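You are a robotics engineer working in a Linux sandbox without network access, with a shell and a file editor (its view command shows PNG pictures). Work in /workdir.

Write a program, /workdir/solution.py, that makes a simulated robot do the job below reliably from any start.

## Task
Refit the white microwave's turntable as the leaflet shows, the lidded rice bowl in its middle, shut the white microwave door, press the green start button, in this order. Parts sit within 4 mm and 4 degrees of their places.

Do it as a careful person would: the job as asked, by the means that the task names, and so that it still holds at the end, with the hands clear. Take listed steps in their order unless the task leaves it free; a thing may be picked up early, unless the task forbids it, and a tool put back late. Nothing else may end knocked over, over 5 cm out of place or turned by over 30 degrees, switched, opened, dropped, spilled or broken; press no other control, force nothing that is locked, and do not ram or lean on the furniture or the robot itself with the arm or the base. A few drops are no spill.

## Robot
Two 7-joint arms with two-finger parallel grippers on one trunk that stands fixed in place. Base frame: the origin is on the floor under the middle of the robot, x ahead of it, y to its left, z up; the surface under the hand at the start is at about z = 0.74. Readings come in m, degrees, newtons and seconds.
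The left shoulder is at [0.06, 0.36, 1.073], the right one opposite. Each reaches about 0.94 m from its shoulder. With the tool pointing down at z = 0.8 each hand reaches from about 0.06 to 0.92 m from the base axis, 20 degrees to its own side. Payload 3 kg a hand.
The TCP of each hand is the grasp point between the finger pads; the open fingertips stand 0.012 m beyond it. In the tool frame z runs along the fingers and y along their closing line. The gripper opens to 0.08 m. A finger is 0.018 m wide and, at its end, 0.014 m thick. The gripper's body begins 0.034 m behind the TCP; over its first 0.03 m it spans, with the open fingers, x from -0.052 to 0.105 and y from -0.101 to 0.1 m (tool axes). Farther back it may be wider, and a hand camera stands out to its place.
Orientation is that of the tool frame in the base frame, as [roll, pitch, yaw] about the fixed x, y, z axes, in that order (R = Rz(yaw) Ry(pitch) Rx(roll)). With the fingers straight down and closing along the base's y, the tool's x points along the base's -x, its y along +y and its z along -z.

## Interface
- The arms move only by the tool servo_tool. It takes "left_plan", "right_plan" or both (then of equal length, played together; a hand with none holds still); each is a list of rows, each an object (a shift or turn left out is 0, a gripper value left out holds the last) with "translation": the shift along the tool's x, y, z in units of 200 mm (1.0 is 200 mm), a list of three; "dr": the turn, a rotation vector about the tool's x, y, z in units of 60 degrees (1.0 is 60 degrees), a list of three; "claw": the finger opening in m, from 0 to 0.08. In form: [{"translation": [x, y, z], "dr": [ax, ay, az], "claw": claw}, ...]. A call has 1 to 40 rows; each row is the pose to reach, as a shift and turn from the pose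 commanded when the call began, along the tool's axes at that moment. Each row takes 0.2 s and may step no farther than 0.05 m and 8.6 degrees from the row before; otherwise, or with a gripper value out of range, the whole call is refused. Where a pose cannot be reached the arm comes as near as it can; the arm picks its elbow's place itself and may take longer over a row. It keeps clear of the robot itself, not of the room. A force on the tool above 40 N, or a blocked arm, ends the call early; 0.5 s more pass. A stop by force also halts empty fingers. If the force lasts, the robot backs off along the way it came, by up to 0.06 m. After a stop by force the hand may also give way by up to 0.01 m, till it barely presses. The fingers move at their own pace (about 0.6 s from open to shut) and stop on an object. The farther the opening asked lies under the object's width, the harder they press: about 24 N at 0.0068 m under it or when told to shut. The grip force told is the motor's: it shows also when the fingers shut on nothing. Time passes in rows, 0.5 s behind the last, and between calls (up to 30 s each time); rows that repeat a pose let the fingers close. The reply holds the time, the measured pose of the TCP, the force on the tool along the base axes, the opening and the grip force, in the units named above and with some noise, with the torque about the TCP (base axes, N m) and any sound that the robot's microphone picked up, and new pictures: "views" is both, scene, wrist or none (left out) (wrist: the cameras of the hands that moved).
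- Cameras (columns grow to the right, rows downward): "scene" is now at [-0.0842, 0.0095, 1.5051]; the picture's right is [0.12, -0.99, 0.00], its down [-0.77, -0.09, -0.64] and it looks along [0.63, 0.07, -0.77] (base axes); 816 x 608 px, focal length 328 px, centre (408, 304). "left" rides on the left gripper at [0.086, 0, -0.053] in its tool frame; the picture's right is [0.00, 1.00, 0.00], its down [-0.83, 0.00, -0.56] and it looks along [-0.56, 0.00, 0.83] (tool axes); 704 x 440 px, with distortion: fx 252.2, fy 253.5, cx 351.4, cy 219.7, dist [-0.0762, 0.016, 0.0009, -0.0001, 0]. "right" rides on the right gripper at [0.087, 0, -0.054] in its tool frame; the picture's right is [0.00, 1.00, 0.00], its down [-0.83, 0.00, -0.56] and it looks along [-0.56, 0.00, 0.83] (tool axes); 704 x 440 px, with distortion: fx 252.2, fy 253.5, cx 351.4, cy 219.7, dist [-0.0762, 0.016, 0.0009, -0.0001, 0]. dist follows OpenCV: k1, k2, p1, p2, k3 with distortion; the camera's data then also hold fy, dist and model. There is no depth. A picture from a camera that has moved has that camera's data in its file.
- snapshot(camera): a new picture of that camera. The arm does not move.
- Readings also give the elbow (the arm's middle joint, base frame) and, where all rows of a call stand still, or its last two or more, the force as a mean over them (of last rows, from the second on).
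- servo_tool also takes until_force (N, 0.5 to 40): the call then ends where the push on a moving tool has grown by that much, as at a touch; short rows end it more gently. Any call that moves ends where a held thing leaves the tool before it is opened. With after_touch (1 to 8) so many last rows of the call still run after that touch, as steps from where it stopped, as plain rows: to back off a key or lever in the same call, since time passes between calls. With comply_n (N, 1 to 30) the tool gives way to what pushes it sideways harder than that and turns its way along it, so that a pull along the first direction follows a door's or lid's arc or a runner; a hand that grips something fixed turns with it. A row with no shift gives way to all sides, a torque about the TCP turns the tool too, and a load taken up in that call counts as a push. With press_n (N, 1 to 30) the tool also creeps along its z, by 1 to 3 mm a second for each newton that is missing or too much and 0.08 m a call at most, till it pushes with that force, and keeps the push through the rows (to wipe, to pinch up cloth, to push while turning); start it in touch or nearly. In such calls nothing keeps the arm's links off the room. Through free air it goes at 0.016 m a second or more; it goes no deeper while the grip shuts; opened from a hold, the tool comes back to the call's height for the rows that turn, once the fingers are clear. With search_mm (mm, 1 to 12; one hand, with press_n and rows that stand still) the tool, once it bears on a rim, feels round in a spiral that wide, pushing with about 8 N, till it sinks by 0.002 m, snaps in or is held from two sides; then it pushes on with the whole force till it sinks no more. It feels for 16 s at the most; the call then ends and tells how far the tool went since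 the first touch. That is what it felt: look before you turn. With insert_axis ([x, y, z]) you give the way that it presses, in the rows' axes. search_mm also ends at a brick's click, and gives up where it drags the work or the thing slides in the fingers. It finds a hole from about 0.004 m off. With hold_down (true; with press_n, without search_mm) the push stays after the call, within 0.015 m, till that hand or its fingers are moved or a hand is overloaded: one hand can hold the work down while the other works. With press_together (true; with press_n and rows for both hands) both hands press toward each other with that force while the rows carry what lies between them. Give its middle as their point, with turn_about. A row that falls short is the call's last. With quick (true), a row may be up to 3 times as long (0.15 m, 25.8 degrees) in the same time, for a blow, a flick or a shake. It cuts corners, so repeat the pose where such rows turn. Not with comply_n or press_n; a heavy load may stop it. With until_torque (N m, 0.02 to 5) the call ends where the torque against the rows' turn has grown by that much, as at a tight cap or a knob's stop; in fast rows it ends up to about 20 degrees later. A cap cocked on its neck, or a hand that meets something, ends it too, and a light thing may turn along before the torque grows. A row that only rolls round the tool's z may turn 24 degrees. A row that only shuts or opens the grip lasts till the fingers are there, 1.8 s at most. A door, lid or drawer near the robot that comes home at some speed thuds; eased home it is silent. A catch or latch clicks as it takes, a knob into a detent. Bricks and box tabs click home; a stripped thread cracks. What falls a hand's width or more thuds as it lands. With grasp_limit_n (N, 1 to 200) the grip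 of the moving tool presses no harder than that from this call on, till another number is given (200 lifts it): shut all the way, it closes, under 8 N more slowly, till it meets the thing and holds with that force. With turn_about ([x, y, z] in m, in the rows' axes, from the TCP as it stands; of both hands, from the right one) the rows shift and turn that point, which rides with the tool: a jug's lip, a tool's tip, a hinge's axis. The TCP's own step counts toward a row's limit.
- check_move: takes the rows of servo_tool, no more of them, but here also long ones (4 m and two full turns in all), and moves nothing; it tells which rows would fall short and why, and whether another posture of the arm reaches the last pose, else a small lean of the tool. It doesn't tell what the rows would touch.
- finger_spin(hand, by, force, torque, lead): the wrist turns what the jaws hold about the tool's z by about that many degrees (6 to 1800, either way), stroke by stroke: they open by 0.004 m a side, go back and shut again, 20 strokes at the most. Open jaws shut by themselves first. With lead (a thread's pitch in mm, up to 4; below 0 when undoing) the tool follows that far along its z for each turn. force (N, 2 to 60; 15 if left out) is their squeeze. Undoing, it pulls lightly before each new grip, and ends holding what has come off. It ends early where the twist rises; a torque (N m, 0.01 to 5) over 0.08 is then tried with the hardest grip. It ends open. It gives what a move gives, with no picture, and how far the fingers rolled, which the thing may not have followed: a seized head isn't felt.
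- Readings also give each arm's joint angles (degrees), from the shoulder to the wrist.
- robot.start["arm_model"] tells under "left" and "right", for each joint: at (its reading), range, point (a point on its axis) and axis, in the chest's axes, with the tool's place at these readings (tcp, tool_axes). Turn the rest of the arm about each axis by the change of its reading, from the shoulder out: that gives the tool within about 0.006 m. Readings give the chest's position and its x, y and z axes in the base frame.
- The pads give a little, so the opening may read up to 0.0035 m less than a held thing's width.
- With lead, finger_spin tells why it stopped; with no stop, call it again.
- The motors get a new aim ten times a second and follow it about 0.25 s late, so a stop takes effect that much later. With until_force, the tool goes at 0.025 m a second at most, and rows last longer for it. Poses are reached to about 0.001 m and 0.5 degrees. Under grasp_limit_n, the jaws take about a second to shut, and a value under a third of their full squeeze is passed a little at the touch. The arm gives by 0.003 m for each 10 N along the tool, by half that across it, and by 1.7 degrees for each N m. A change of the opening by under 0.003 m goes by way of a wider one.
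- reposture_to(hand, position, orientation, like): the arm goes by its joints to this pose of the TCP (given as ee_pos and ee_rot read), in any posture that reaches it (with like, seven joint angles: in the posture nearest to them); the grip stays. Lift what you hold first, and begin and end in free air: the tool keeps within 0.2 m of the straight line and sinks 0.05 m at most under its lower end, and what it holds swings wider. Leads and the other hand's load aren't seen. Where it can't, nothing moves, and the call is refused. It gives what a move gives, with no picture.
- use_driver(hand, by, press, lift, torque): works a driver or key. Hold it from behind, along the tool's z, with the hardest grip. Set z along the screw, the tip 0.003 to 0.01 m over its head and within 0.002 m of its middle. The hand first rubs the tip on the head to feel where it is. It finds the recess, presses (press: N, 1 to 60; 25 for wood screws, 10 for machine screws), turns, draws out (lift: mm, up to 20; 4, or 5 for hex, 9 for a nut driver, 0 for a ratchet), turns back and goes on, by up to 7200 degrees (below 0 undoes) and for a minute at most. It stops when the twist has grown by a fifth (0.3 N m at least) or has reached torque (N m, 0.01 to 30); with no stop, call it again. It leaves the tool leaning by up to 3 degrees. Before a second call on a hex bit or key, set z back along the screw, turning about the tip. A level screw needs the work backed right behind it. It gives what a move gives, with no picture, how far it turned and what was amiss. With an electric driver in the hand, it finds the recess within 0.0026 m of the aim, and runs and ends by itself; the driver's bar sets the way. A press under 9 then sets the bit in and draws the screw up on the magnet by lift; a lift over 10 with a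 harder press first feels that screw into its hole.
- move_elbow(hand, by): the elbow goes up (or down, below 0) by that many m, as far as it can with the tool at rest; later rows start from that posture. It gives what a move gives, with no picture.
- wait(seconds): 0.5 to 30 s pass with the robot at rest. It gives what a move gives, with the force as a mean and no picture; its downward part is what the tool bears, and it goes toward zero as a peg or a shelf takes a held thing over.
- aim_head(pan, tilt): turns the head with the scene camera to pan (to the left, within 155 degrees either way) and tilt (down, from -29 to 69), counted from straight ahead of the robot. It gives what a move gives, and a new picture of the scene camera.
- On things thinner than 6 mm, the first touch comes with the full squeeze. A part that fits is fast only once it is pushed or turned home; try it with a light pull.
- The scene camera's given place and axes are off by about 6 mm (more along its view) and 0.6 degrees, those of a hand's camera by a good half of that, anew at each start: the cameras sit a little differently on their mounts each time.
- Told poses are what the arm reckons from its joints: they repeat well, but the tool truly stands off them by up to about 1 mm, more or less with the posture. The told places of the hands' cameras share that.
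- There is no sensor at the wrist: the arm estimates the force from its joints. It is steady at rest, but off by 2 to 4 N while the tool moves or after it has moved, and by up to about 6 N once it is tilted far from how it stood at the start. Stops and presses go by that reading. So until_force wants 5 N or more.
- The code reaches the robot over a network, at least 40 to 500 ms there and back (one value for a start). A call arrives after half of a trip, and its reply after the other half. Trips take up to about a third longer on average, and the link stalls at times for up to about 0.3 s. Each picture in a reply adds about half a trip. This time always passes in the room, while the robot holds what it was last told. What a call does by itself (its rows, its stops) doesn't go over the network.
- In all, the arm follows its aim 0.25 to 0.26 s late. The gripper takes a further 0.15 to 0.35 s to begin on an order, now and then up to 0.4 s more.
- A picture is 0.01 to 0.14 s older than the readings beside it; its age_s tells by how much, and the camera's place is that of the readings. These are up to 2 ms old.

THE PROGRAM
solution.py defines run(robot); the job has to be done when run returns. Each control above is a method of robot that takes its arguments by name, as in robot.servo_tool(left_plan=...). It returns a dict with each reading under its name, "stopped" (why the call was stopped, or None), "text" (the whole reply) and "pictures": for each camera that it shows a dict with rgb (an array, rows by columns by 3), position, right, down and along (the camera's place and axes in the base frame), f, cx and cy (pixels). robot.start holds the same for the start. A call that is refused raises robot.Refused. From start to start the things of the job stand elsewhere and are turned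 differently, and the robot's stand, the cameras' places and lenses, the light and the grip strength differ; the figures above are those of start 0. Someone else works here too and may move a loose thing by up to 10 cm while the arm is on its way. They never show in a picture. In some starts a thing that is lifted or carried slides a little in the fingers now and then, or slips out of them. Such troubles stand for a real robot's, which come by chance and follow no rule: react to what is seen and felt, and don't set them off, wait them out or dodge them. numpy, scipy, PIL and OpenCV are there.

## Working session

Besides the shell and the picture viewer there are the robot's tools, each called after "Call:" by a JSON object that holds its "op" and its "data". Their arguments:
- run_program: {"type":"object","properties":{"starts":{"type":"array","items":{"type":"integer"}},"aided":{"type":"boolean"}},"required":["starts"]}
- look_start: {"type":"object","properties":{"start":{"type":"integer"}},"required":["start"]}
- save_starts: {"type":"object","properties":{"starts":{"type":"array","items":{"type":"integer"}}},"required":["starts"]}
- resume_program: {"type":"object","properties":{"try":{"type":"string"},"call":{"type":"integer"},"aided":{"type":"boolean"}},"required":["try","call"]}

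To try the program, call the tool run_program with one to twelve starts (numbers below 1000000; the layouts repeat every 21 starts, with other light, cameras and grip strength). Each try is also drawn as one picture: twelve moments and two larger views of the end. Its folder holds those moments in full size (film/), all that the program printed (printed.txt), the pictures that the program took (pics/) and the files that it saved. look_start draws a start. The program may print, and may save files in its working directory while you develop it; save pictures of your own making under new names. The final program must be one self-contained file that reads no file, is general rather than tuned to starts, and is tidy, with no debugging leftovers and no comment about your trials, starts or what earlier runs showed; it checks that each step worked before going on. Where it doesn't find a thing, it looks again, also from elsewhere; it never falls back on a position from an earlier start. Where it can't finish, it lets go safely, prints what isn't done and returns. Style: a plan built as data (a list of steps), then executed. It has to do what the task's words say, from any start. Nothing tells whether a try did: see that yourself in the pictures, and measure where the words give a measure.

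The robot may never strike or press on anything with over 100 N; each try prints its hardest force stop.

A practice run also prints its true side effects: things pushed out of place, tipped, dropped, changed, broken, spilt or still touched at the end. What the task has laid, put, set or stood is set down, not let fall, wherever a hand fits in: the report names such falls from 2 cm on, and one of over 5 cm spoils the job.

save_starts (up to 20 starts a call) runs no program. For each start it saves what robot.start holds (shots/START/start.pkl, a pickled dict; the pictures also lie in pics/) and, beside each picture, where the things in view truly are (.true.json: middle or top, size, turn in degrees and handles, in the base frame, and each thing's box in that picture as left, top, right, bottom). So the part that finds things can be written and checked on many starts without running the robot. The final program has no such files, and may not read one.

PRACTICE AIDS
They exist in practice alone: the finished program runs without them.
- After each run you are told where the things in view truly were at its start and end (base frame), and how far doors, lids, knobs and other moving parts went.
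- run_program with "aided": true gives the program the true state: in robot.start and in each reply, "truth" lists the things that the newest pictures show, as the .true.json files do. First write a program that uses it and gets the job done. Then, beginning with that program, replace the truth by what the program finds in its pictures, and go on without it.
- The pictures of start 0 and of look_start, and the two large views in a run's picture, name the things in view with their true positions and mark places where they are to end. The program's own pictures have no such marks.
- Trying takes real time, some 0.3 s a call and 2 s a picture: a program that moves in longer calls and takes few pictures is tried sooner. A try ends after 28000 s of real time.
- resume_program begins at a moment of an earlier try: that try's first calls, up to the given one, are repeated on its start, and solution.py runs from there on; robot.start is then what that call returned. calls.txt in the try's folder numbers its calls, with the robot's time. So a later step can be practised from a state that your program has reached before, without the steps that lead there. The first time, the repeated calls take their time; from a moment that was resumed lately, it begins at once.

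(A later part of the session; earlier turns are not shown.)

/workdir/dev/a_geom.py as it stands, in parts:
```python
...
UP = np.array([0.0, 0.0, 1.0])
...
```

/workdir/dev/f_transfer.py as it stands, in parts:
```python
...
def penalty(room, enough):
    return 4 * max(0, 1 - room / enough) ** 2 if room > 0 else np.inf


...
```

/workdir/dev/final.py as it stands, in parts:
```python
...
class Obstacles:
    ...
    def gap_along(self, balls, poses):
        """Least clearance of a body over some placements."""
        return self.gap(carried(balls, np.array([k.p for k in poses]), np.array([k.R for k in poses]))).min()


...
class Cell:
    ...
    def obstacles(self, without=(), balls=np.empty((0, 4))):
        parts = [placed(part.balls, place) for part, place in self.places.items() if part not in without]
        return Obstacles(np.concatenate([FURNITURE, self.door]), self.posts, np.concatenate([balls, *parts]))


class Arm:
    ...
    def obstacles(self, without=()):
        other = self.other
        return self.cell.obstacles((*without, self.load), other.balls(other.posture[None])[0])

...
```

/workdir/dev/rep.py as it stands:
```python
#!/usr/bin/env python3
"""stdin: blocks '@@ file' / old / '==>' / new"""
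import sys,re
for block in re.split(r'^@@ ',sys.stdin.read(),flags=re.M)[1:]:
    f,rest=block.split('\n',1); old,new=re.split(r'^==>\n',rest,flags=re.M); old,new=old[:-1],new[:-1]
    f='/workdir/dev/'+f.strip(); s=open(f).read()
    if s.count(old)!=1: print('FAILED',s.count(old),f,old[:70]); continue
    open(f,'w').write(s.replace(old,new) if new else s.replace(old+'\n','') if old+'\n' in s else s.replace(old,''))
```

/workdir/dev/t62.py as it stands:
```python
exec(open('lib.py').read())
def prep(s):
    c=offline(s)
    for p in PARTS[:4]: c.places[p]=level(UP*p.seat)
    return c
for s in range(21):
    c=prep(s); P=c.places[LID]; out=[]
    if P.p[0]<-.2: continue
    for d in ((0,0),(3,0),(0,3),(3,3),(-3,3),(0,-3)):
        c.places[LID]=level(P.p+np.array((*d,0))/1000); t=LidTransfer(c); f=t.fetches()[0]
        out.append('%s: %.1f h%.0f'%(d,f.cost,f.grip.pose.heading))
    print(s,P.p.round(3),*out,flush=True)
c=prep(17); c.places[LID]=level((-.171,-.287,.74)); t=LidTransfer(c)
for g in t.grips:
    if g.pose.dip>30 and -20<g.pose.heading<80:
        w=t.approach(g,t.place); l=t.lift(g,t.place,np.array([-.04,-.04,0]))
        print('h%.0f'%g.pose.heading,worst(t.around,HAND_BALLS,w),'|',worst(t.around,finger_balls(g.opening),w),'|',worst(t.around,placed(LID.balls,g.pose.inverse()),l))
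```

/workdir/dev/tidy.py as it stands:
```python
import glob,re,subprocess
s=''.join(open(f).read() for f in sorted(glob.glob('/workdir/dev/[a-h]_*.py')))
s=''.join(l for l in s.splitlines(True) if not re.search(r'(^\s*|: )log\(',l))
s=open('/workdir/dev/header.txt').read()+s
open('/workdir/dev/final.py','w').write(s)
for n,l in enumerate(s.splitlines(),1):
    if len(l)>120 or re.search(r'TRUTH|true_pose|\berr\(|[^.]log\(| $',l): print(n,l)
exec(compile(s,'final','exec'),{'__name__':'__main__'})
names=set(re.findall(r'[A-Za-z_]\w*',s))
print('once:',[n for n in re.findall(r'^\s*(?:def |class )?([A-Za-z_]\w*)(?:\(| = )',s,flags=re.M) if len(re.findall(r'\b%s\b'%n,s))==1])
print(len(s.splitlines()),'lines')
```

```bash
cd /workdir/dev; cat g_parts.py; sed -n 60,135p c_things.py
```

```text
# ---------------------------------------------------------------- handling the parts

class Transfer(Planner):
    """Takes a part up, carries it and sets it down."""

    arm = grip = taken_at = None
    tolerance = .0033   # how far off its seat the part may be seen in the end
    press = .002        # how far under its place it is aimed
    slide = .01         # how far it may have slid in the fingers
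    leeway = np.inf     # with more sag than this it is put back for a new grip
    sinkings = (0, .0035, .007, .01)

    def run(self, trip):
        self.cell.corrections += self.within
        if trip.arm is None:
            self.cell.failures.append(trip)
            self.dislodge()
            raise Trouble(f"there was no free way to fetch the {self.part.name}")
        self.arm, self.grip = trip.arm, trip.grip
        try:
            self.fetch(trip)
            self.deliver(trip.goal)
        except Trouble:
            self.cell.failures += [trip] * (not self.lost())
            self.back_out()
            raise
        self.release()

    def done(self):
        return self.cell.seated(self.part, self.tolerance)

    def dislodge(self):
        """Frees a part that offers no grip, if there is a means to."""

    def back_out(self):
        """Puts a part that is still held back by the way it came, and frees the fingers."""
        arm, place = self.arm, self.place
        if arm.load and self.lost():
            self.put_down()
        elif arm.load:
            arm.retrace()
            place = place + (arm.pose.p - self.taken_at.p) * (1, 1, 0)
            arm.load, self.cell.places[self.part] = None, place
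        arm.grip(max(arm.opening, self.opening))
        if np.linalg.norm(arm.pose.p - (place * self.grip.pose).p) < .05:
            arm.servo(dense([arm.pose, *self.approach(self.grip, place)[1::-1]], .008))

    @property
    def opening(self):
        return self.grip.opening

    def lost(self):
        return self.arm.opening < max(self.grip.width / 3, .001)

    @property
    def held(self):
        """The grip as it has turned out, but for the part's tilt."""
        part = self.arm.pose * self.arm.hold
        return Grip(level(part.p, part.yaw).inverse() * self.arm.pose, self.grip.width)

    def watch(self, target):
        """Takes a picture, and makes sure in it that nothing has been moved into the way to a place."""
        cell, view = self.cell, self.arm.look()
        for other in {RING, BOWL, LID}.intersection(cell.places).difference(self.harmless):
            seen, score = spot(view, other, cell.places[other].p, (.11, .11))
            if score > .47 and .012 < np.linalg.norm(seen.p - cell.places[other].p) < .11:
                log('moved', other.name, seen.p, err(cell, other, seen))
                cell.places[other] = seen
                self.around = cell.obstacles(self.harmless)
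                if not inside(target) and self.fetching(self.grip, target, DRAGS[:1])[0] == np.inf:
                    raise Trouble(f"the {other.name} has come into the way")
        return view

    def confirm(self, view, place):
        """The part's exact place in a close picture; a grazing view counts for little."""
        seen, score = refine(view, self.part, [place], .01, (.003, .003, 0, 0, 0, 2))
        log('confirm', seen.p - place.p, round(float(score), 2), err(self.cell, self.part, seen))
        if score < .6 * self.part.least_score:
            raise Trouble(f"the {self.part.name} is no longer where it was")
        sight = view.camera.p - place.apply(self.part.balls[:, :3].mean(0))
        return seen + (place.p - seen.p) * max(0, 1 - 2.5 * sight[2] ** 2 / (sight @ sight))

    def fetch(self, trip):
        arm = self.arm
        arm.other.park()
        arm.go(*trip.way, without=[self.part])
        self.take(self.confirm(self.watch(self.place), self.place), trip.drag)
        self.check_load(self.watch(trip.goal))

    def take(self, place, drag):
        arm, grip = self.arm, self.grip
        arm.grip(self.opening)
        self.close_in(self.approach(grip, place)[1], 10)
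        place = self.confirm(self.watch(place), place)
        self.close_in(place * grip.pose, 6)
        arm.grip(0, 200 if grip.enters else 16)
        self.pick_up(arm.pose.inverse() * place)
        arm.move(*self.lift(self.held, place, drag), stride=.015)

    def close_in(self, pose, force):
        if self.arm.touch(pose, force, force / 2000) and np.linalg.norm(self.arm.pose.p - pose.p) > .004:
            raise Trouble(f"the hand met something on its way to the {self.part.name}")

    def deliver(self, goal):
        if self.may_swing:
            self.arm.go(*self.onward(self.held, goal))
        self.carry(goal)
        (self.seat if inside(goal) else self.lower)(goal)

    def carry(self, goal):
        self.arm.move(*self.descent(self.held, goal)[:-1], stride=.02, degrees=4)
        self.check_load(self.watch(goal))

    def pick_up(self, hold):
        if not -.005 < self.arm.opening - self.grip.width < .007:
            raise Trouble(f"the fingers missed the {self.part.name}")
        self.arm.load, self.arm.hold, self.arm.trail, self.taken_at = self.part, hold, [], self.arm.pose
        del self.cell.places[self.part]

    def put_down(self):
        part = self.arm.pose * self.arm.hold
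        self.cell.places[self.part], self.arm.load = level(part.p, part.yaw), None

    def slips(self, pose):
        """Poses that the held part may have turned and sunk to."""
        about = self.arm.pose
        return [pose.turned(about.R[:, 1], degrees, about.p) + UP * -sunk
                for sunk, degrees in product(self.sinkings, (0, -4, 4, -8, 8, -13, 13))]

    def check_load(self, view):
        """Sees how the part sits in the fingers."""
        arm, part = self.arm, self.part
        seen, score = refine(view, part, self.slips(arm.pose * arm.hold), self.slide, (.002, .002, .002, 2, 2, 3))
        log('load', seen.p - (arm.pose * arm.hold).p, 'tilt', round(seen.tilt, 1), round(float(score), 2), err(self.cell, part, seen))
        if part is PLATE and inside(seen): log('    ring', (true_pose(self.cell, RING).p * 1e3).round(1)[:2], 'coupler', round(true_pose(self.cell, COUPLER).yaw), 'F', arm.read('wrist_force').round(1)) if TRUTH else 0
        if self.lost() or score < .18:
            raise Trouble(f"the {part.name} has slipped")
        arm.hold = arm.pose.inverse() * seen
        sag = arm.pose.p[2] - self.grip.pose.p[2] + part.balls[:, 2].min() - placed(part.balls, seen)[:, 2].min()
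        if sag > self.leeway * (1 + len(self.cell.failures) / 4) and seen.p[0] < FRONT + .02:
            raise Trouble(f"the {part.name} has sagged in the fingers")

    def bring(self, goal):
        """The tool pose that shifts the held part to a place and turns it to that place's yaw."""
        held = self.arm.pose * self.arm.hold
        return self.arm.pose.turned(UP, goal.yaw - held.yaw, held.p) + (goal.p - held.p)

    def seat(self, goal):
        here, over = self.arm.pose, self.bring(goal + UP * self.hover)
        self.arm.move(*[here + UP * max(over.p[2] - here.p[2], 0)] * 2, over, stride=.02)
        view = self.arm.look()
        self.check_load(view)
        self.lower(goal + self.seat_shift(view))

    def seat_shift(self, view):
        """How far off its expected place a picture shows the seat."""
        return 0

    def lower(self, goal):
        """Lets the part down till it bears; returns how far above the goal it then is."""
        self.arm.move(self.bring(goal + UP * self.hover), stride=.015)
        self.arm.touch(self.bring(goal + UP * -self.press), stride=.0015)
        return (self.arm.pose * self.arm.hold).p[2] - goal.p[2]

    def release(self):
        arm, grip = self.arm, self.held
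        arm.grip(grip.width + .006)
        self.put_down()
        arm.move(*self.approach(grip, self.cell.places[self.part])[1::-1], stride=.008)


def coupler_grips():
    """Across two lobe tips for the way in; steep ones, also on a lobe or in a notch, for tight spots."""
    for side in range(0, 360, 60):
        sign = 1 if side % 120 else -1
        tips, lobe, notch = sign * .0072 * heading(side), sign * -.017 * heading(side), sign * -.0046 * heading(side)
        for dip in (40, 44):
            yield Grip(pinch(tips + UP * .002, side, dip), .0337)
        for skew in (0, -12, 12):
            yield Grip(pinch(tips + UP * .005, side + skew, 36), .0337, 3 + abs(skew) / 12, False)
        for (point, yaw, width), skew, (dip, roll), height in product(
                ((tips, side, .0337), (lobe, side, .0086), (notch, side + 90, .03)), (0, -12, 12),
                ((39, 0), (48, 0), (58, 0), (70, 0), (83, 0), (64, 180), (73, 180), (83, 180)), (.002, .005)):
            corner = point + UP * height - heading(yaw) * .008 * (dip - 45) / 45
            doubt = abs(skew) / 12 + 300 * height + 2 * (point is notch and dip > 50)
            yield Grip(pinch(corner, yaw + skew, dip, roll), width, doubt, False)


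class CouplerTransfer(Transfer):
    part, grips, fair_cost, sinkings = COUPLER, list(coupler_grips()), 8, (0, .0035)

    def yaw_cost(self, yaw):
        """The lobes are to lie between the plate's studs, and the plate comes in a little turned."""
        return abs(wrap(yaw - self.cell.places[PLATE].yaw - 21, 120) / 10) ** 3 + abs(yaw) / 400

    def beside_ring(self):
        return RING.radius < np.linalg.norm(self.place.p - self.cell.places[RING].p) < .12 and not self.within

    def choose(self):
        """Between the ring and the microwave the fingers would have too little room."""
        hemmed_in = self.beside_ring() and self.place.p[0] > FRONT - .022
        return Trip() if hemmed_in and len(self.cell.failures) < 2 else super().choose()

    def dislodge(self):
        if self.beside_ring():
            RingTransfer(self.cell).dislodge()

    def confirm(self, view, place):
        """A view from above also shows whether the dark bore faces up."""
        place = super().confirm(view, place)
        hub_tops = place.p + UP * .017 + grid(x=(.002, .0005), y=(.002, .0005))[:, :3]
        if self.grip.pose.dip < 60 and self.cell.upturned != (contrast(view, hub_tops, .006, .002).max() > .86):
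            self.cell.upturned = not self.cell.upturned
            raise Trouble("the drive coupler lies the other way up")
        return place

    def seat(self, goal):
        arm = self.arm
        arm.move(goal * self.held.pose + (-.038, 0, .017))
        view = arm.look()
        self.check_load(view)
        goal = goal + spot_shaft(view)
        log('goal', goal.p)
        self.cell.sounds.clear()
        height = self.lower(goal)
        log('height', height, self.cell.heard("snap"))
        if not self.cell.heard("snap"):
            arm.servo([arm.pose] * 8, press_n=10, insert_axis=(-arm.pose.R[2]).tolist(),
                      **({"search_mm": 4} if height > .004 else {}))


class CouplerFlip(CouplerTransfer):
    """An upturned coupler is rolled over and leant on its free lobe near the counter's edge, where the camera
    can hang down; let go, it tips onto its foot."""

    def seatings(self, grip):
        for y, yaw in product(np.arange(-.28, .03, .05), (0, -25, 25)):
            goal = tool((COUNTER_EDGE + .045, y, COUNTER + .025), yaw, 14, 180) * grip.pose.inverse()
            if grip.enters and placed(COUPLER.balls, goal)[:, 2].min() < COUNTER + .016:
                yield self.crowding(self.onward(grip, goal), grip, False), goal

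    def onward(self, grip, goal):
        return [goal * grip.pose + UP * .03, *self.approach(grip, goal)[::-1]]

    def deliver(self, goal):
        self.arm.go(*self.onward(self.grip, goal))
        self.arm.touch(goal * self.grip.pose + UP * -.006, 5, .0015)
        self.cell.upturned = False


def ring_grips():
    for at, side, dip in product(range(5, 360, 10), (-90, 90), (42, 50)):
        if abs(wrap(at, 120)) > 12:
            yield Grip(pinch(.0835 * heading(at) + UP * .002, at + side, dip), .006, 2)


class RingTransfer(Transfer):
    part, grips, fair_cost = RING, list(ring_grips()), 16
    tolerance, press, leeway = .005, .0009, .004

    def yaw_cost(self, yaw):
        """One wheel is to stand at the back, where the plate comes down first."""
        return (wrap(yaw, 120) / 8) ** 2 + abs(yaw) / 400

    @staticmethod
    def drift(ring):
        """How far the plate will push it sideways, toward the far wheel."""
        return heading(wrap(ring.yaw, 120)) * (0, .005, 0)

    def seat_shift(self, view):
        coupler, score = refine(view, COUPLER, [self.cell.places[COUPLER]], .005, (.003, .003, 0, 0, 0, 2))
        log('   ref', coupler.p, round(float(score), 2))
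        return coupler.p * (1, 1, 0) * (score > .4) - self.drift(self.arm.pose * self.arm.hold)

    def dislodge(self):
        """The shut fingers reach into the ring and draw it toward the open counter."""
        ways = []
        for drag in sorted(DRAGS[9:], key=lambda drag: np.linalg.norm(self.place.p + drag - OPEN_COUNTER)):
            passed = [self.place + (drag * share + UP * .002) for share in (.3, .6, 1)]
            if self.within or self.around.gap_along(RING.balls, passed) < 0:
                continue
            pull = heading(bearing(drag))
            hook = self.place.p + pull * .06 + UP * .004
            for yaw, first_dip, last_dip in product((90, 65, 45, 25, 0, -30), (37, 60), (40, 60, 80)):
                first, last = pinch(hook, yaw, first_dip), pinch(hook + drag, yaw, last_dip)
                way = [first + UP * .04, first, last + pull * .01, last, last + UP * .04]
                if len(ways) < 12 and self.around.gap_along(HAND_BALLS, dense(way)) > .003:
                    ways.append(way)
        arm, way = roomiest(self.cell, ways)
        arm.move(*way[1:], stride=.006)

    def done(self):
        """Sideways it has to lie exactly, for under the plate it can only be shifted to and fro."""
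        aside, yaw = (self.place.p + self.drift(self.place))[1], wrap(self.place.yaw, 120)
        return super().done() and max(abs(aside) / .0014, abs(yaw) / 15) < 1 + self.cell.corrections / 3


class PlateTransfer(Transfer):
    """The plate is taken by its rim, one finger over and one under it, and pivots in that grip."""

    part, hands, drags, carry_height, may_swing = PLATE, ("right",), DRAGS[:1], .915, False
    tolerance, slide = .007, .003
    grips = [Grip(tool(heading(yaw) * -.1035 + UP * .004, yaw, -5, 90), .008) for yaw in range(-180, 180, 4)]

    # Stations of the hand: distance from the plate's axis, height over its underside, dip.
    COME = ((.135, .05, 30), (.12, .032, 30), (.085, .032, 30))
    RAISE = ((.085, .045, 20), (.085, .058, 10), (.085, .07, 0))
    LAY = ((.099, .0615, 0), (.102, .0527, 0), (.102, .049, 5), (.102, .0438, 11),
           (.102, .0342, 20), (.102, .0278, 26), (.1025, .0212, 31), (.103, .0105, 37))
    SLIP_UNDER = ((.16, .03, 35), (.135, .0168, 35), (.112, .0168, 35))
    SHORT = (-.0105, 0, 0)
    ROUND_PANEL = ((-.22, -.42), (-.29, -.36), (-.325, -.28), (-.33, -.17), (-.285, -.08), (-.22, -.03))
< truncated lines 315-327 >
..., place, self.RAISE)[-1]
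        return [raised, raised + UP * (self.carry_height - raised.p[2])]

    def descent(self, grip, goal):
        """Round the panel, with the wrist kept between the two arms' bases, and into the cavity."""
        if self.within:
            return self.stations(grip, goal, self.LAY[-3:-2])
        way, between = [], self.cell.base.apply((.1, .05, 0))
        for x, y in self.ROUND_PANEL:
            yaw = bearing((x, y, 0) - between)
            way.append(tool((x, y, self.carry_height) - .1 * heading(yaw), yaw, 0, 90))
        over = self.stations(grip, goal + self.SHORT, self.LAY)[0]
        return [*way, over + (-.11, -.008, .05), over + UP * .008, over]

    def crowding(self, way, grip, loaded):
        return super().crowding(way, grip, loaded and not self.within)

    def seatings(self, grip):
        """The hand points straight in, and the studs are to come between the coupler's lobes."""
        yaw = -grip.pose.heading
        yield (wrap(yaw - self.cell.places[COUPLER].yaw, 120) / 10) ** 2, level((0, 0, PLATE.seat), yaw)

    def slips(self, pose):
        about = self.arm.pose
        guesses = [pose.turned(about.R[:, 0], pitch, about.p).turned(about.R[:, 2], roll, about.p)
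                   for pitch, roll in product(sorted(range(-14, 15, 2), key=abs), (0, -3, 3, -6, 6))]
        return [guess for guess in guesses if placed(PLATE.balls, guess)[:, 2].min() > FLOOR + .009] or guesses

    @property
    def opening(self):
        return .02 if self.within else .08

    def take(self, place, drag):
        arm, grip, place = self.arm, self.grip, Pose(place.p, self.place.R)
        _, near, under = self.approach(grip, place)
        arm.grip(self.opening)
        self.close_in(near, 10)
        self.close_in(under, 6)
        arm.grip(0, 16 if self.within else 200)
        self.pick_up(arm.pose.inverse() * (place + (.005, 0, 0)) if self.within else grip.pose.inverse())
        if self.within:
            return self.pivot(self.LAY[:-4:-1], 6)
        arm.move(*self.stations(grip, place, self.RAISE), stride=.005, degrees=2)
        arm.move(self.lift(grip, place, drag)[-1], stride=.01)

    def carry(self, goal):
        """The plate lands short, where it cannot squeeze the ring out, and stays tilted."""
        if self.within:
            return
        arm = self.arm
        arm.move(*self.descent(self.held, goal)[:-1], stride=.02, degrees=4)
        arm.grip(0, 16)
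        self.pivot(self.LAY[:1], 13)
        self.temper()
        self.shift(goal + self.SHORT)
        self.check_ring(self.pivot(self.LAY[:-2], 7))

    def temper(self):
        """Seen edge-on, the plate's place is less sure than its droop, which grows with the depth of the grip."""
        arm, seen = self.arm, self.arm.pose * self.arm.hold
        stray = (seen.p - arm.pose.p - heading(arm.pose.heading) * (.106 - .0006 * seen.tilt)) * (1, 1, 0)
        arm.hold = arm.pose.inverse() * (seen + (np.clip(stray, -.0015, .0015) - stray))

    def check_ring(self, view):
        ring, score = refine(view, RING, [self.cell.places[RING]], .024, (.003, .003, 0, 0, 0, 2))
        log('   ring', ring.p, round(float(score), 2), err(self.cell, RING, ring))
        if score < .2 or np.linalg.norm(ring.p[:2] - (.004, 0)) > .014:
            self.cell.unsettled = True
            raise Trouble("the roller ring has left its track")

    def shift(self, goal):
        """Slides the plate, which rests on its far side, to a place."""
        arm = self.arm
        arm.move(arm.pose + (goal.p - (arm.pose * arm.hold).p) * (1, 1, 0), stride=.002)

    def pivot(self, stations, tilt):
        """Takes the plate's near side from one station through others, to about this tilt; gives a picture."""
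        arm, before = self.arm, self.arm.pose * self.arm.hold
        seat = level(UP * PLATE.seat, arm.pose.heading - self.grip.pose.heading)
        first, *rest = self.stations(self.grip, seat, stations)
        if rest:
            arm.move(*(pose + (arm.pose.p - first.p) * (1, 1, 0) for pose in rest), stride=.003, degrees=2)
        plate = arm.pose * tool(self.grip.pose.p, self.grip.pose.heading, arm.pose.dip - tilt, 90).inverse()
        arm.hold = arm.pose.inverse() * (plate + (before.p - plate.p) * (1, 1, 0) if rest else plate)
        self.check_load(view := arm.look())
        return view

    def seat(self, goal):
        """Landing has pushed the ring to the back; the plate goes as far, and draws it forward as it is let down."""
        arm = self.arm
        self.shift(goal + (.001, 0, 0))
        self.check_load(arm.look())
        self.pivot(self.LAY[-3:], 2)
        for aside in ((0, 0, 0), (3, 0, 0), (0, 3, 0), (0, -3, 0), (-3, 0, 0)):
            plate = arm.pose * arm.hold
            self.shift(goal + np.array(aside) / 1000)
            if plate.p[2] - .095 * plate.R[0, 2] < PLATE.seat + .003:
                break
            self.check_load(arm.look())

    def release(self):
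        """The upper finger lifts off, and the lower one is drawn out from under the rim."""
        arm = self.arm
        widths = np.array([.004, .008, .008])
        arm.servo([arm.pose + UP * .4 * width for width in widths], arm.opening + widths)
        self.put_down()
        arm.move(arm.pose + (-.035, 0, 0), arm.pose + (-.06, 0, .013), stride=.003)


def bowl_grips():
    """On the wall, from the side, leaning out as the wall does."""
    for yaw, side in product(range(-90, 91, 15), (-1, 1)):
        point = .0565 * heading(yaw + 90 * side) + UP * .049
        yield Grip(tool(point, yaw, 32).turned(heading(yaw), -18 * side, point), .005)


class BowlTransfer(Transfer):
    part, grips, carry_height, hover, may_swing = BOWL, list(bowl_grips()), .819, .006, False

    def approach(self, grip, place):
        """Over the rim with a low wrist, then down."""
        grasp = place * grip.pose
        above = grasp.turned(grasp.R[:, 1], 14, grasp.p) + UP * .02
        return [above + -.04 * heading(grasp.heading), above, grasp]

    def descent(self, grip, goal):
        """It sinks as soon as it is past the plate's rim."""
        front, over = super().descent(grip, goal)
        if self.within or not inside(goal):
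            return [front, over]
        return [front, front + (over.p[0] - front.p[0] - .06, 0, 0), over]

    def bring(self, goal):
        """The hand also makes up for the bowl's tilt."""
        return goal * self.arm.hold.inverse()

    def out_of_the_way(self):
        """The trip to where the bowl least hampers the fetching of the parts that go in before it."""
        earlier = [kind(self.cell, BOWL) for kind in (CouplerTransfer, RingTransfer, PlateTransfer)]
        hands = np.concatenate([transfer.footprint() for transfer in earlier])
        return self.staged_trip([(3 * penalty((cdist([spot.p[:2]], hands[:, :2]) - hands[:, 3]).min() - .04, .08), spot)
                                 for spot in self.free_spots()])


KNOB = UP * .028


def knob_grip(yaw, dip):
    """On the lid's knob, with the camera hanging down."""
    return Grip(tool(KNOB, yaw, dip, 180) * Pose((-.005, 0, -.008)), .021)


class LidTransfer(Transfer):
    """The hand has to be steep at the counter and low in the cavity, so the knob pivots in the fingers on the way."""

    STEEP, LOW = 47, 22
    part, carry_height, hover, tolerance, leeway = LID, .864, .011, .007, .004
    grips = [knob_grip(*angles) for angles in product(range(-90, 91, 15), (STEEP, LOW))]

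    def __init__(self, cell):
        super().__init__(cell)
        self.place = level(self.place.apply(KNOB) - KNOB)

    @staticmethod
    def on_bowl(place):
        return place.p[2] > LID.seat - .02

    def approach(self, grip, place):
        """In the cavity the camera has to hop over the plate's rim."""
        grasp = place * (self.lowered(grip) if self.on_bowl(place) else grip).pose
        steps = ((.04, .014), (.008, .009)) if inside(place) else ((.03, .06), (.012, .025))
        return [grasp + (UP * up - heading(grasp.heading) * back) for back, up in steps] + [grasp]

    def fetching(self, grip, place, drags):
        return super().fetching(grip, place, drags) if self.on_bowl(place) == (grip.pose.dip < 30) else (np.inf, None)

    def lift(self, grip, place, drag):
        up, aside, high = super().lift(grip, place, drag)
        clear_of_panel = up + (-.27 - place.p[0], 0, .83 - place.p[2])
        return [up, high] if self.within else [up, aside, aside + UP * .015, clear_of_panel]

    def confirm(self, view, place):
        """In the cavity the low camera sees it less well than the inspection did."""
        return place if self.within else super().confirm(view, place)

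    def lowered(self, grip):
        return grip if grip.pose.dip < 35 else knob_grip(grip.pose.heading, self.LOW)

    def seatings(self, grip):
        return super().seatings(self.lowered(grip))

    def levelling(self, grip, goal):
        """The way to the roof's lip, and the hand's swing while the lip holds the lid's far edge down."""
        if self.within:
            return [], []
        lid = level(heading((goal * grip.pose).heading) * -.046 + (FRONT, 0, CEILING - .0128), goal.yaw)
        under = lid * grip.pose
        lead = [under + (-.08, -.04, -.06), under + UP * -.01]
        return lead, [under.turned(under.R[:, 1], degrees, lid.apply(KNOB))
                      for degrees in np.linspace(0, self.LOW - grip.pose.dip, 4)]

    def passage(self, grip, goal):
        lead, swing = self.levelling(grip, goal)
        return lead + swing

    def descent(self, grip, goal):
        over = goal * self.lowered(grip).pose + UP * self.hover
        return [over, over] if self.within else [over + (-.172, 0, .1), over + (-.133, 0, .002), over]

    def seat_shift(self, view):
        bowl = self.cell.places[BOWL]
        seen, score = refine(view, BOWL_FROM_THE_SIDE, [bowl], .005, (.003, .003, .001, 0, 0, 0))
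        log('   ref', seen.p - bowl.p, round(float(score), 2), err(self.cell, BOWL, seen))
        if score < .25 or np.linalg.norm(seen.p[:2]) > .0095:
            self.cell.unsettled = True
            raise Trouble("the rice bowl has left the middle")
        return (seen.p - bowl.p) * (1, 1, 0) * (score > .42)

    def bring(self, goal):
        """Under the roof the wrist has no room to rise, so the hand flattens to lift a lid that has sunk."""
        pose = super().bring(goal)
        lifted = pose.p[2] - (LID.seat + self.hover + self.grip.pose.p[2])
        return pose.turned(pose.R[:, 1], self.LOW - 400 * np.clip(lifted, 0, .012) - pose.dip, goal.p)

    def carry(self, goal):
        arm = self.arm
        lead, swing = self.levelling(self.held, goal)
        if swing:
            arm.move(*lead, stride=.02, degrees=4)
            self.check_load(arm.look())
            _, swing = self.levelling(self.held, goal)
            arm.grip(0, 5)
            arm.move(*swing, stride=.003, degrees=1.5)
            arm.grip(0)
            arm.hold, self.leeway = swing[-1].inverse() * swing[0] * arm.hold, .013
            arm.move(arm.pose + UP * -.03)
            self.check_load(arm.look())
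        super().carry(goal)
class Part:
    name: str
    radius: float
    rest: float                 # height of its underside where it waits
    seat: float                 # and where it belongs
    balls: np.ndarray
    body: Callable              # the outline that it is found by, from an eye point in its frame
    marks: Callable = None      # the outline that tells its yaw; it repeats every third of a turn
    tint: str = None
    fades: Callable = None      # whether the tint is lost in a close view, or before the white microwave
    least_score: float = .3
    least_tilt: float = 3.5     # that a picture can tell from lying level

    def tint_at(self, pose, close=False):
        return None if self.fades and self.fades(close, pose.p[2] > .77) else self.tint

    def outline(self, view, pose):
        eye = pose.inverse().apply(view.camera.p)
        marks = [self.marks(eye)] if self.marks not in (None, self.body) and eye[2] > .05 else []
        return view.visible(np.concatenate([self.body(eye), *marks]), pose)


def lobes(eye):
    corners = [(x, y, 11.7) for x, y in ((7, -4.3), (17, -4.3), (19.4, 0), (17, 4.3), (7, 4.3))]
    return threefold(line(*corners, step=2.5) / 1000)


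def band(eye):
    return np.concatenate([circle(.0865, .0095), circle(.0808, .0095)[:, ::-1]])


def wheels(eye):
    """As much of them as the band does not hide."""
    outlines = []
    for yaw in (0, 120, 240):
        axle = tool(heading(yaw) * .0885 + UP * .007, yaw, 0)
        outline = silhouette(((.005, 0), (.0065, .0015), (.0065, .006), (.005, .0075)), axle.inverse().apply(eye), 16)
        outlines.append(axle.apply(outline[outline.mean(1)[:, 2] > .0003]))
    points = np.concatenate(outlines).mean(1)
    at_band_top = points + (eye - points) * np.maximum(.0095 - points[:, 2:], 0) / eye[2]
    return np.concatenate(outlines)[np.linalg.norm(at_band_top[:, :2], axis=1) > .0865]


def hub(eye):
    return np.concatenate([circle(.022, -.001, 24), threefold(circle(.005, -.002, 10, (-.0155, 0)))])


def dome(eye):
    skirt = silhouette(((.053, 0), (.0543, .002), (.0543, .009)), eye, 70)
    brim = silhouette(((.064, .007), (.064, .01), (.04, .013), (.012, .0155)), eye, 90)
    knob = silhouette(((.0107, .014), (.0107, .036)), eye, 50)
    return merged([skirt, brim, knob], eye)


def flanks(eye):
    """The sides of the bowl and of the rice in it."""
    profiles = ((30.5, 4), (45.7, 21.7), (47.8, 28)), ((34.7, 4), (49.6, 21.5), (56.7, 40), (60.2, 55))
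    outline = np.concatenate([silhouette(np.array(profile) / 1000, eye) for profile in profiles])
    return outline[np.ptp(outline[..., 2], axis=1) > .0005]


COUPLER = Part("drive coupler", .02, COUNTER, .783, np.array(hoop(.014, .008, .005, 3)),
               lobes, lobes, "bright", lambda close, raised: raised, least_score=.5, least_tilt=10)
RING = Part("roller ring", .097, COUNTER, .7826, np.array(hoop(.0835, .0075, .004, 60) + hoop(.092, .009, .0055, 3)),
            band, wheels, "bright", lambda close, raised: close and raised, least_score=.33)
PLATE = Part("glass turntable", .1225, .78, .796, np.array(hoop(.117, .011, .006, 48) + hoop(.09, .007, .004, 16)),
             lambda eye: silhouette(((.104, 0), (.1225, .0118), (.1205, .015)), eye), hub, "glass", least_score=.37)
BOWL = Part("rice bowl", .0605, COUNTER, .8006, np.array(hoop(.052, .046, .01, 24) + hoop(.03, .023, .02, 8)),
            lambda eye: circle(.048, .0265), tint="yellow")
LID = Part("lid", .064, COUNTER, .849,
           np.array(hoop(.06, .007, .004, 36) + hoop(.035, .009, .005, 12) + [(0, 0, .026, .011)]),
           dome, tint="blue", fades=lambda close, raised: close, least_tilt=2)
BOWL_FROM_THE_SIDE = replace(BOWL, body=flanks, tint=None)
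PARTS = (COUPLER, RING, PLATE, BOWL, LID)
```

```bash
cd /workdir/dev; python3 rep.py <<'EOF'
@@ f_transfer.py
        self.around = cell.obstacles(self.harmless)
        self.within =
==>
        self.around = cell.obstacles(self.harmless)
        self.overlap = np.clip(.001 - self.around.gap_along(self.part.balls, [self.place + UP * .003]), 0, .005)
        self.within =
@@ f_transfer.py
        """A cost for how near hand and part come to other things."""
==>
        """A cost for how near hand and part come to other things; an overlap where the part lies is only seeming."""
@@ f_transfer.py
        return cost if cost == np.inf else cost + penalty(self.around.gap_along(small, way), .005)
==>
        return cost + (cost < np.inf and penalty(self.around.gap_along(small, way) + self.overlap * loaded, .005))
EOF
grep -n "overlap" f_transfer.py; time python3 t62.py 2>&1 | cut -c1-200 | head -30
```

```text
67:        self.overlap = np.clip(.001 - self.around.gap_along(self.part.balls, [self.place + UP * .003]), 0, .005)
97:        """A cost for how near hand and part come to other things; an overlap where the part lies is only seeming."""
102:        return cost + (cost < np.inf and penalty(self.around.gap_along(small, way) + self.overlap * loaded, .005))
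1 [-0.187 -0.272  0.74 ] (0, 0): 3.9 h-15 (3, 0): 3.9 h0 (0, 3): 3.9 h-15 (3, 3): 3.9 h0 (-3, 3): 3.7 h-15 (0, -3): 3.9 h-15
3 [-0.192 -0.275  0.74 ] (0, 0): 3.7 h-15 (3, 0): 3.8 h-15 (0, 3): 3.7 h-15 (3, 3): 3.8 h-15 (-3, 3): 3.7 h-15 (0, -3): 3.7 h-15
15 [-0.179 -0.298  0.74 ] (0, 0): 3.8 h0 (3, 0): 3.8 h15 (0, 3): 3.9 h0 (3, 3): 3.9 h15 (-3, 3): 3.8 h0 (0, -3): 3.8 h0
16 [-0.198 -0.272  0.74 ] (0, 0): 3.7 h-15 (3, 0): 3.7 h-15 (0, 3): 3.7 h-15 (3, 3): 3.7 h-15 (-3, 3): 3.6 h-15 (0, -3): 3.7 h-15
17 [-0.171 -0.288  0.74 ] (0, 0): 4.9 h45 (3, 0): 5.1 h60 (0, 3): 5.1 h30 (3, 3): 5.5 h45 (-3, 3): 4.8 h30 (0, -3): 4.1 h45
18 [-0.187 -0.277  0.74 ] (0, 0): 3.8 h-15 (3, 0): 3.9 h0 (0, 3): 3.9 h-15 (3, 3): 3.9 h0 (-3, 3): 3.7 h-15 (0, -3): 3.8 h-15
h-15 -8.0mm ball [-0.01   0.09  -0.048  0.012] at [-0.174 -0.193  0.819] | -8.8mm ball [-0.006  0.028  0.006  0.003] at [-0.157 -0.261  0.777] | -0.4mm ball [0.006 0.    0.009 0.011] at [-0.171 -0.287
h0 2.5mm ball [-0.047  0.008 -0.05   0.007] at [-0.173 -0.279  0.846] | -1.7mm ball [-0.006  0.028  0.006  0.003] at [-0.164 -0.258  0.777] | -0.4mm ball [0.006 0.    0.009 0.011] at [-0.171 -0.287  0
h15 4.5mm ball [-0.047  0.008 -0.05   0.007] at [-0.175 -0.28   0.846] | 4.8mm ball [0.    0.024 0.003 0.009] at [-0.177 -0.264  0.775] | -0.4mm ball [0.006 0.    0.009 0.011] at [-0.171 -0.287  0.769
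h30 4.6mm ball [ 0.093 -0.008 -0.053  0.008] at [-0.259 -0.347  0.753] | 10.5mm ball [0.    0.024 0.003 0.009] at [-0.183 -0.267  0.775] | -0.4mm ball [ 0.006 -0.     0.009  0.011] at [-0.171 -0.287  
h45 4.6mm ball [ 0.093 -0.008 -0.053  0.008] at [-0.24  -0.368  0.753] | 14.4mm ball [ 0.    -0.024  0.003  0.009] at [-0.154 -0.303  0.775] | -0.4mm ball [ 0.006 -0.     0.009  0.011] at [-0.171 -0.2
h60 4.6mm ball [ 0.093 -0.008 -0.053  0.008] at [-0.217 -0.383  0.753] | 9.5mm ball [ 0.    -0.024  0.003  0.009] at [-0.151 -0.299  0.775] | -0.4mm ball [ 0.006 -0.     0.009  0.011] at [-0.171 -0.28
h75 3.6mm ball [-0.047 -0.008 -0.05   0.007] at [-0.164 -0.291  0.846] | 3.8mm ball [ 0.    -0.024  0.003  0.009] at [-0.148 -0.293  0.775] | -0.4mm ball [0.006 0.    0.009 0.011] at [-0.171 -0.287  0
real	0m11.578s
user	0m11.665s
sys	0m0.095s
```

```bash
cd /workdir/dev; (timeout 400 python3 fake.py 17,7 2>&1 | tail -12); python3 tidy.py && cp final.py ../solution.py
```

```text
17 L17 41s links -5mm in find_microwave | (ring off) | (bowl to [-0.309 -0.197]) | (lid off) {'lid': 0.96}
7 L7 52s (raked right [-0.274  0.023]) | put the drive coupler on the shaft: there was no free way to fetch the drive coupler | @bring_home>run | (bowl off) | (lid to [-0.286 -0.245]) {'pler': 0.9}
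once: ['__mul__', '__add__', '__lt__']
1925 lines
```

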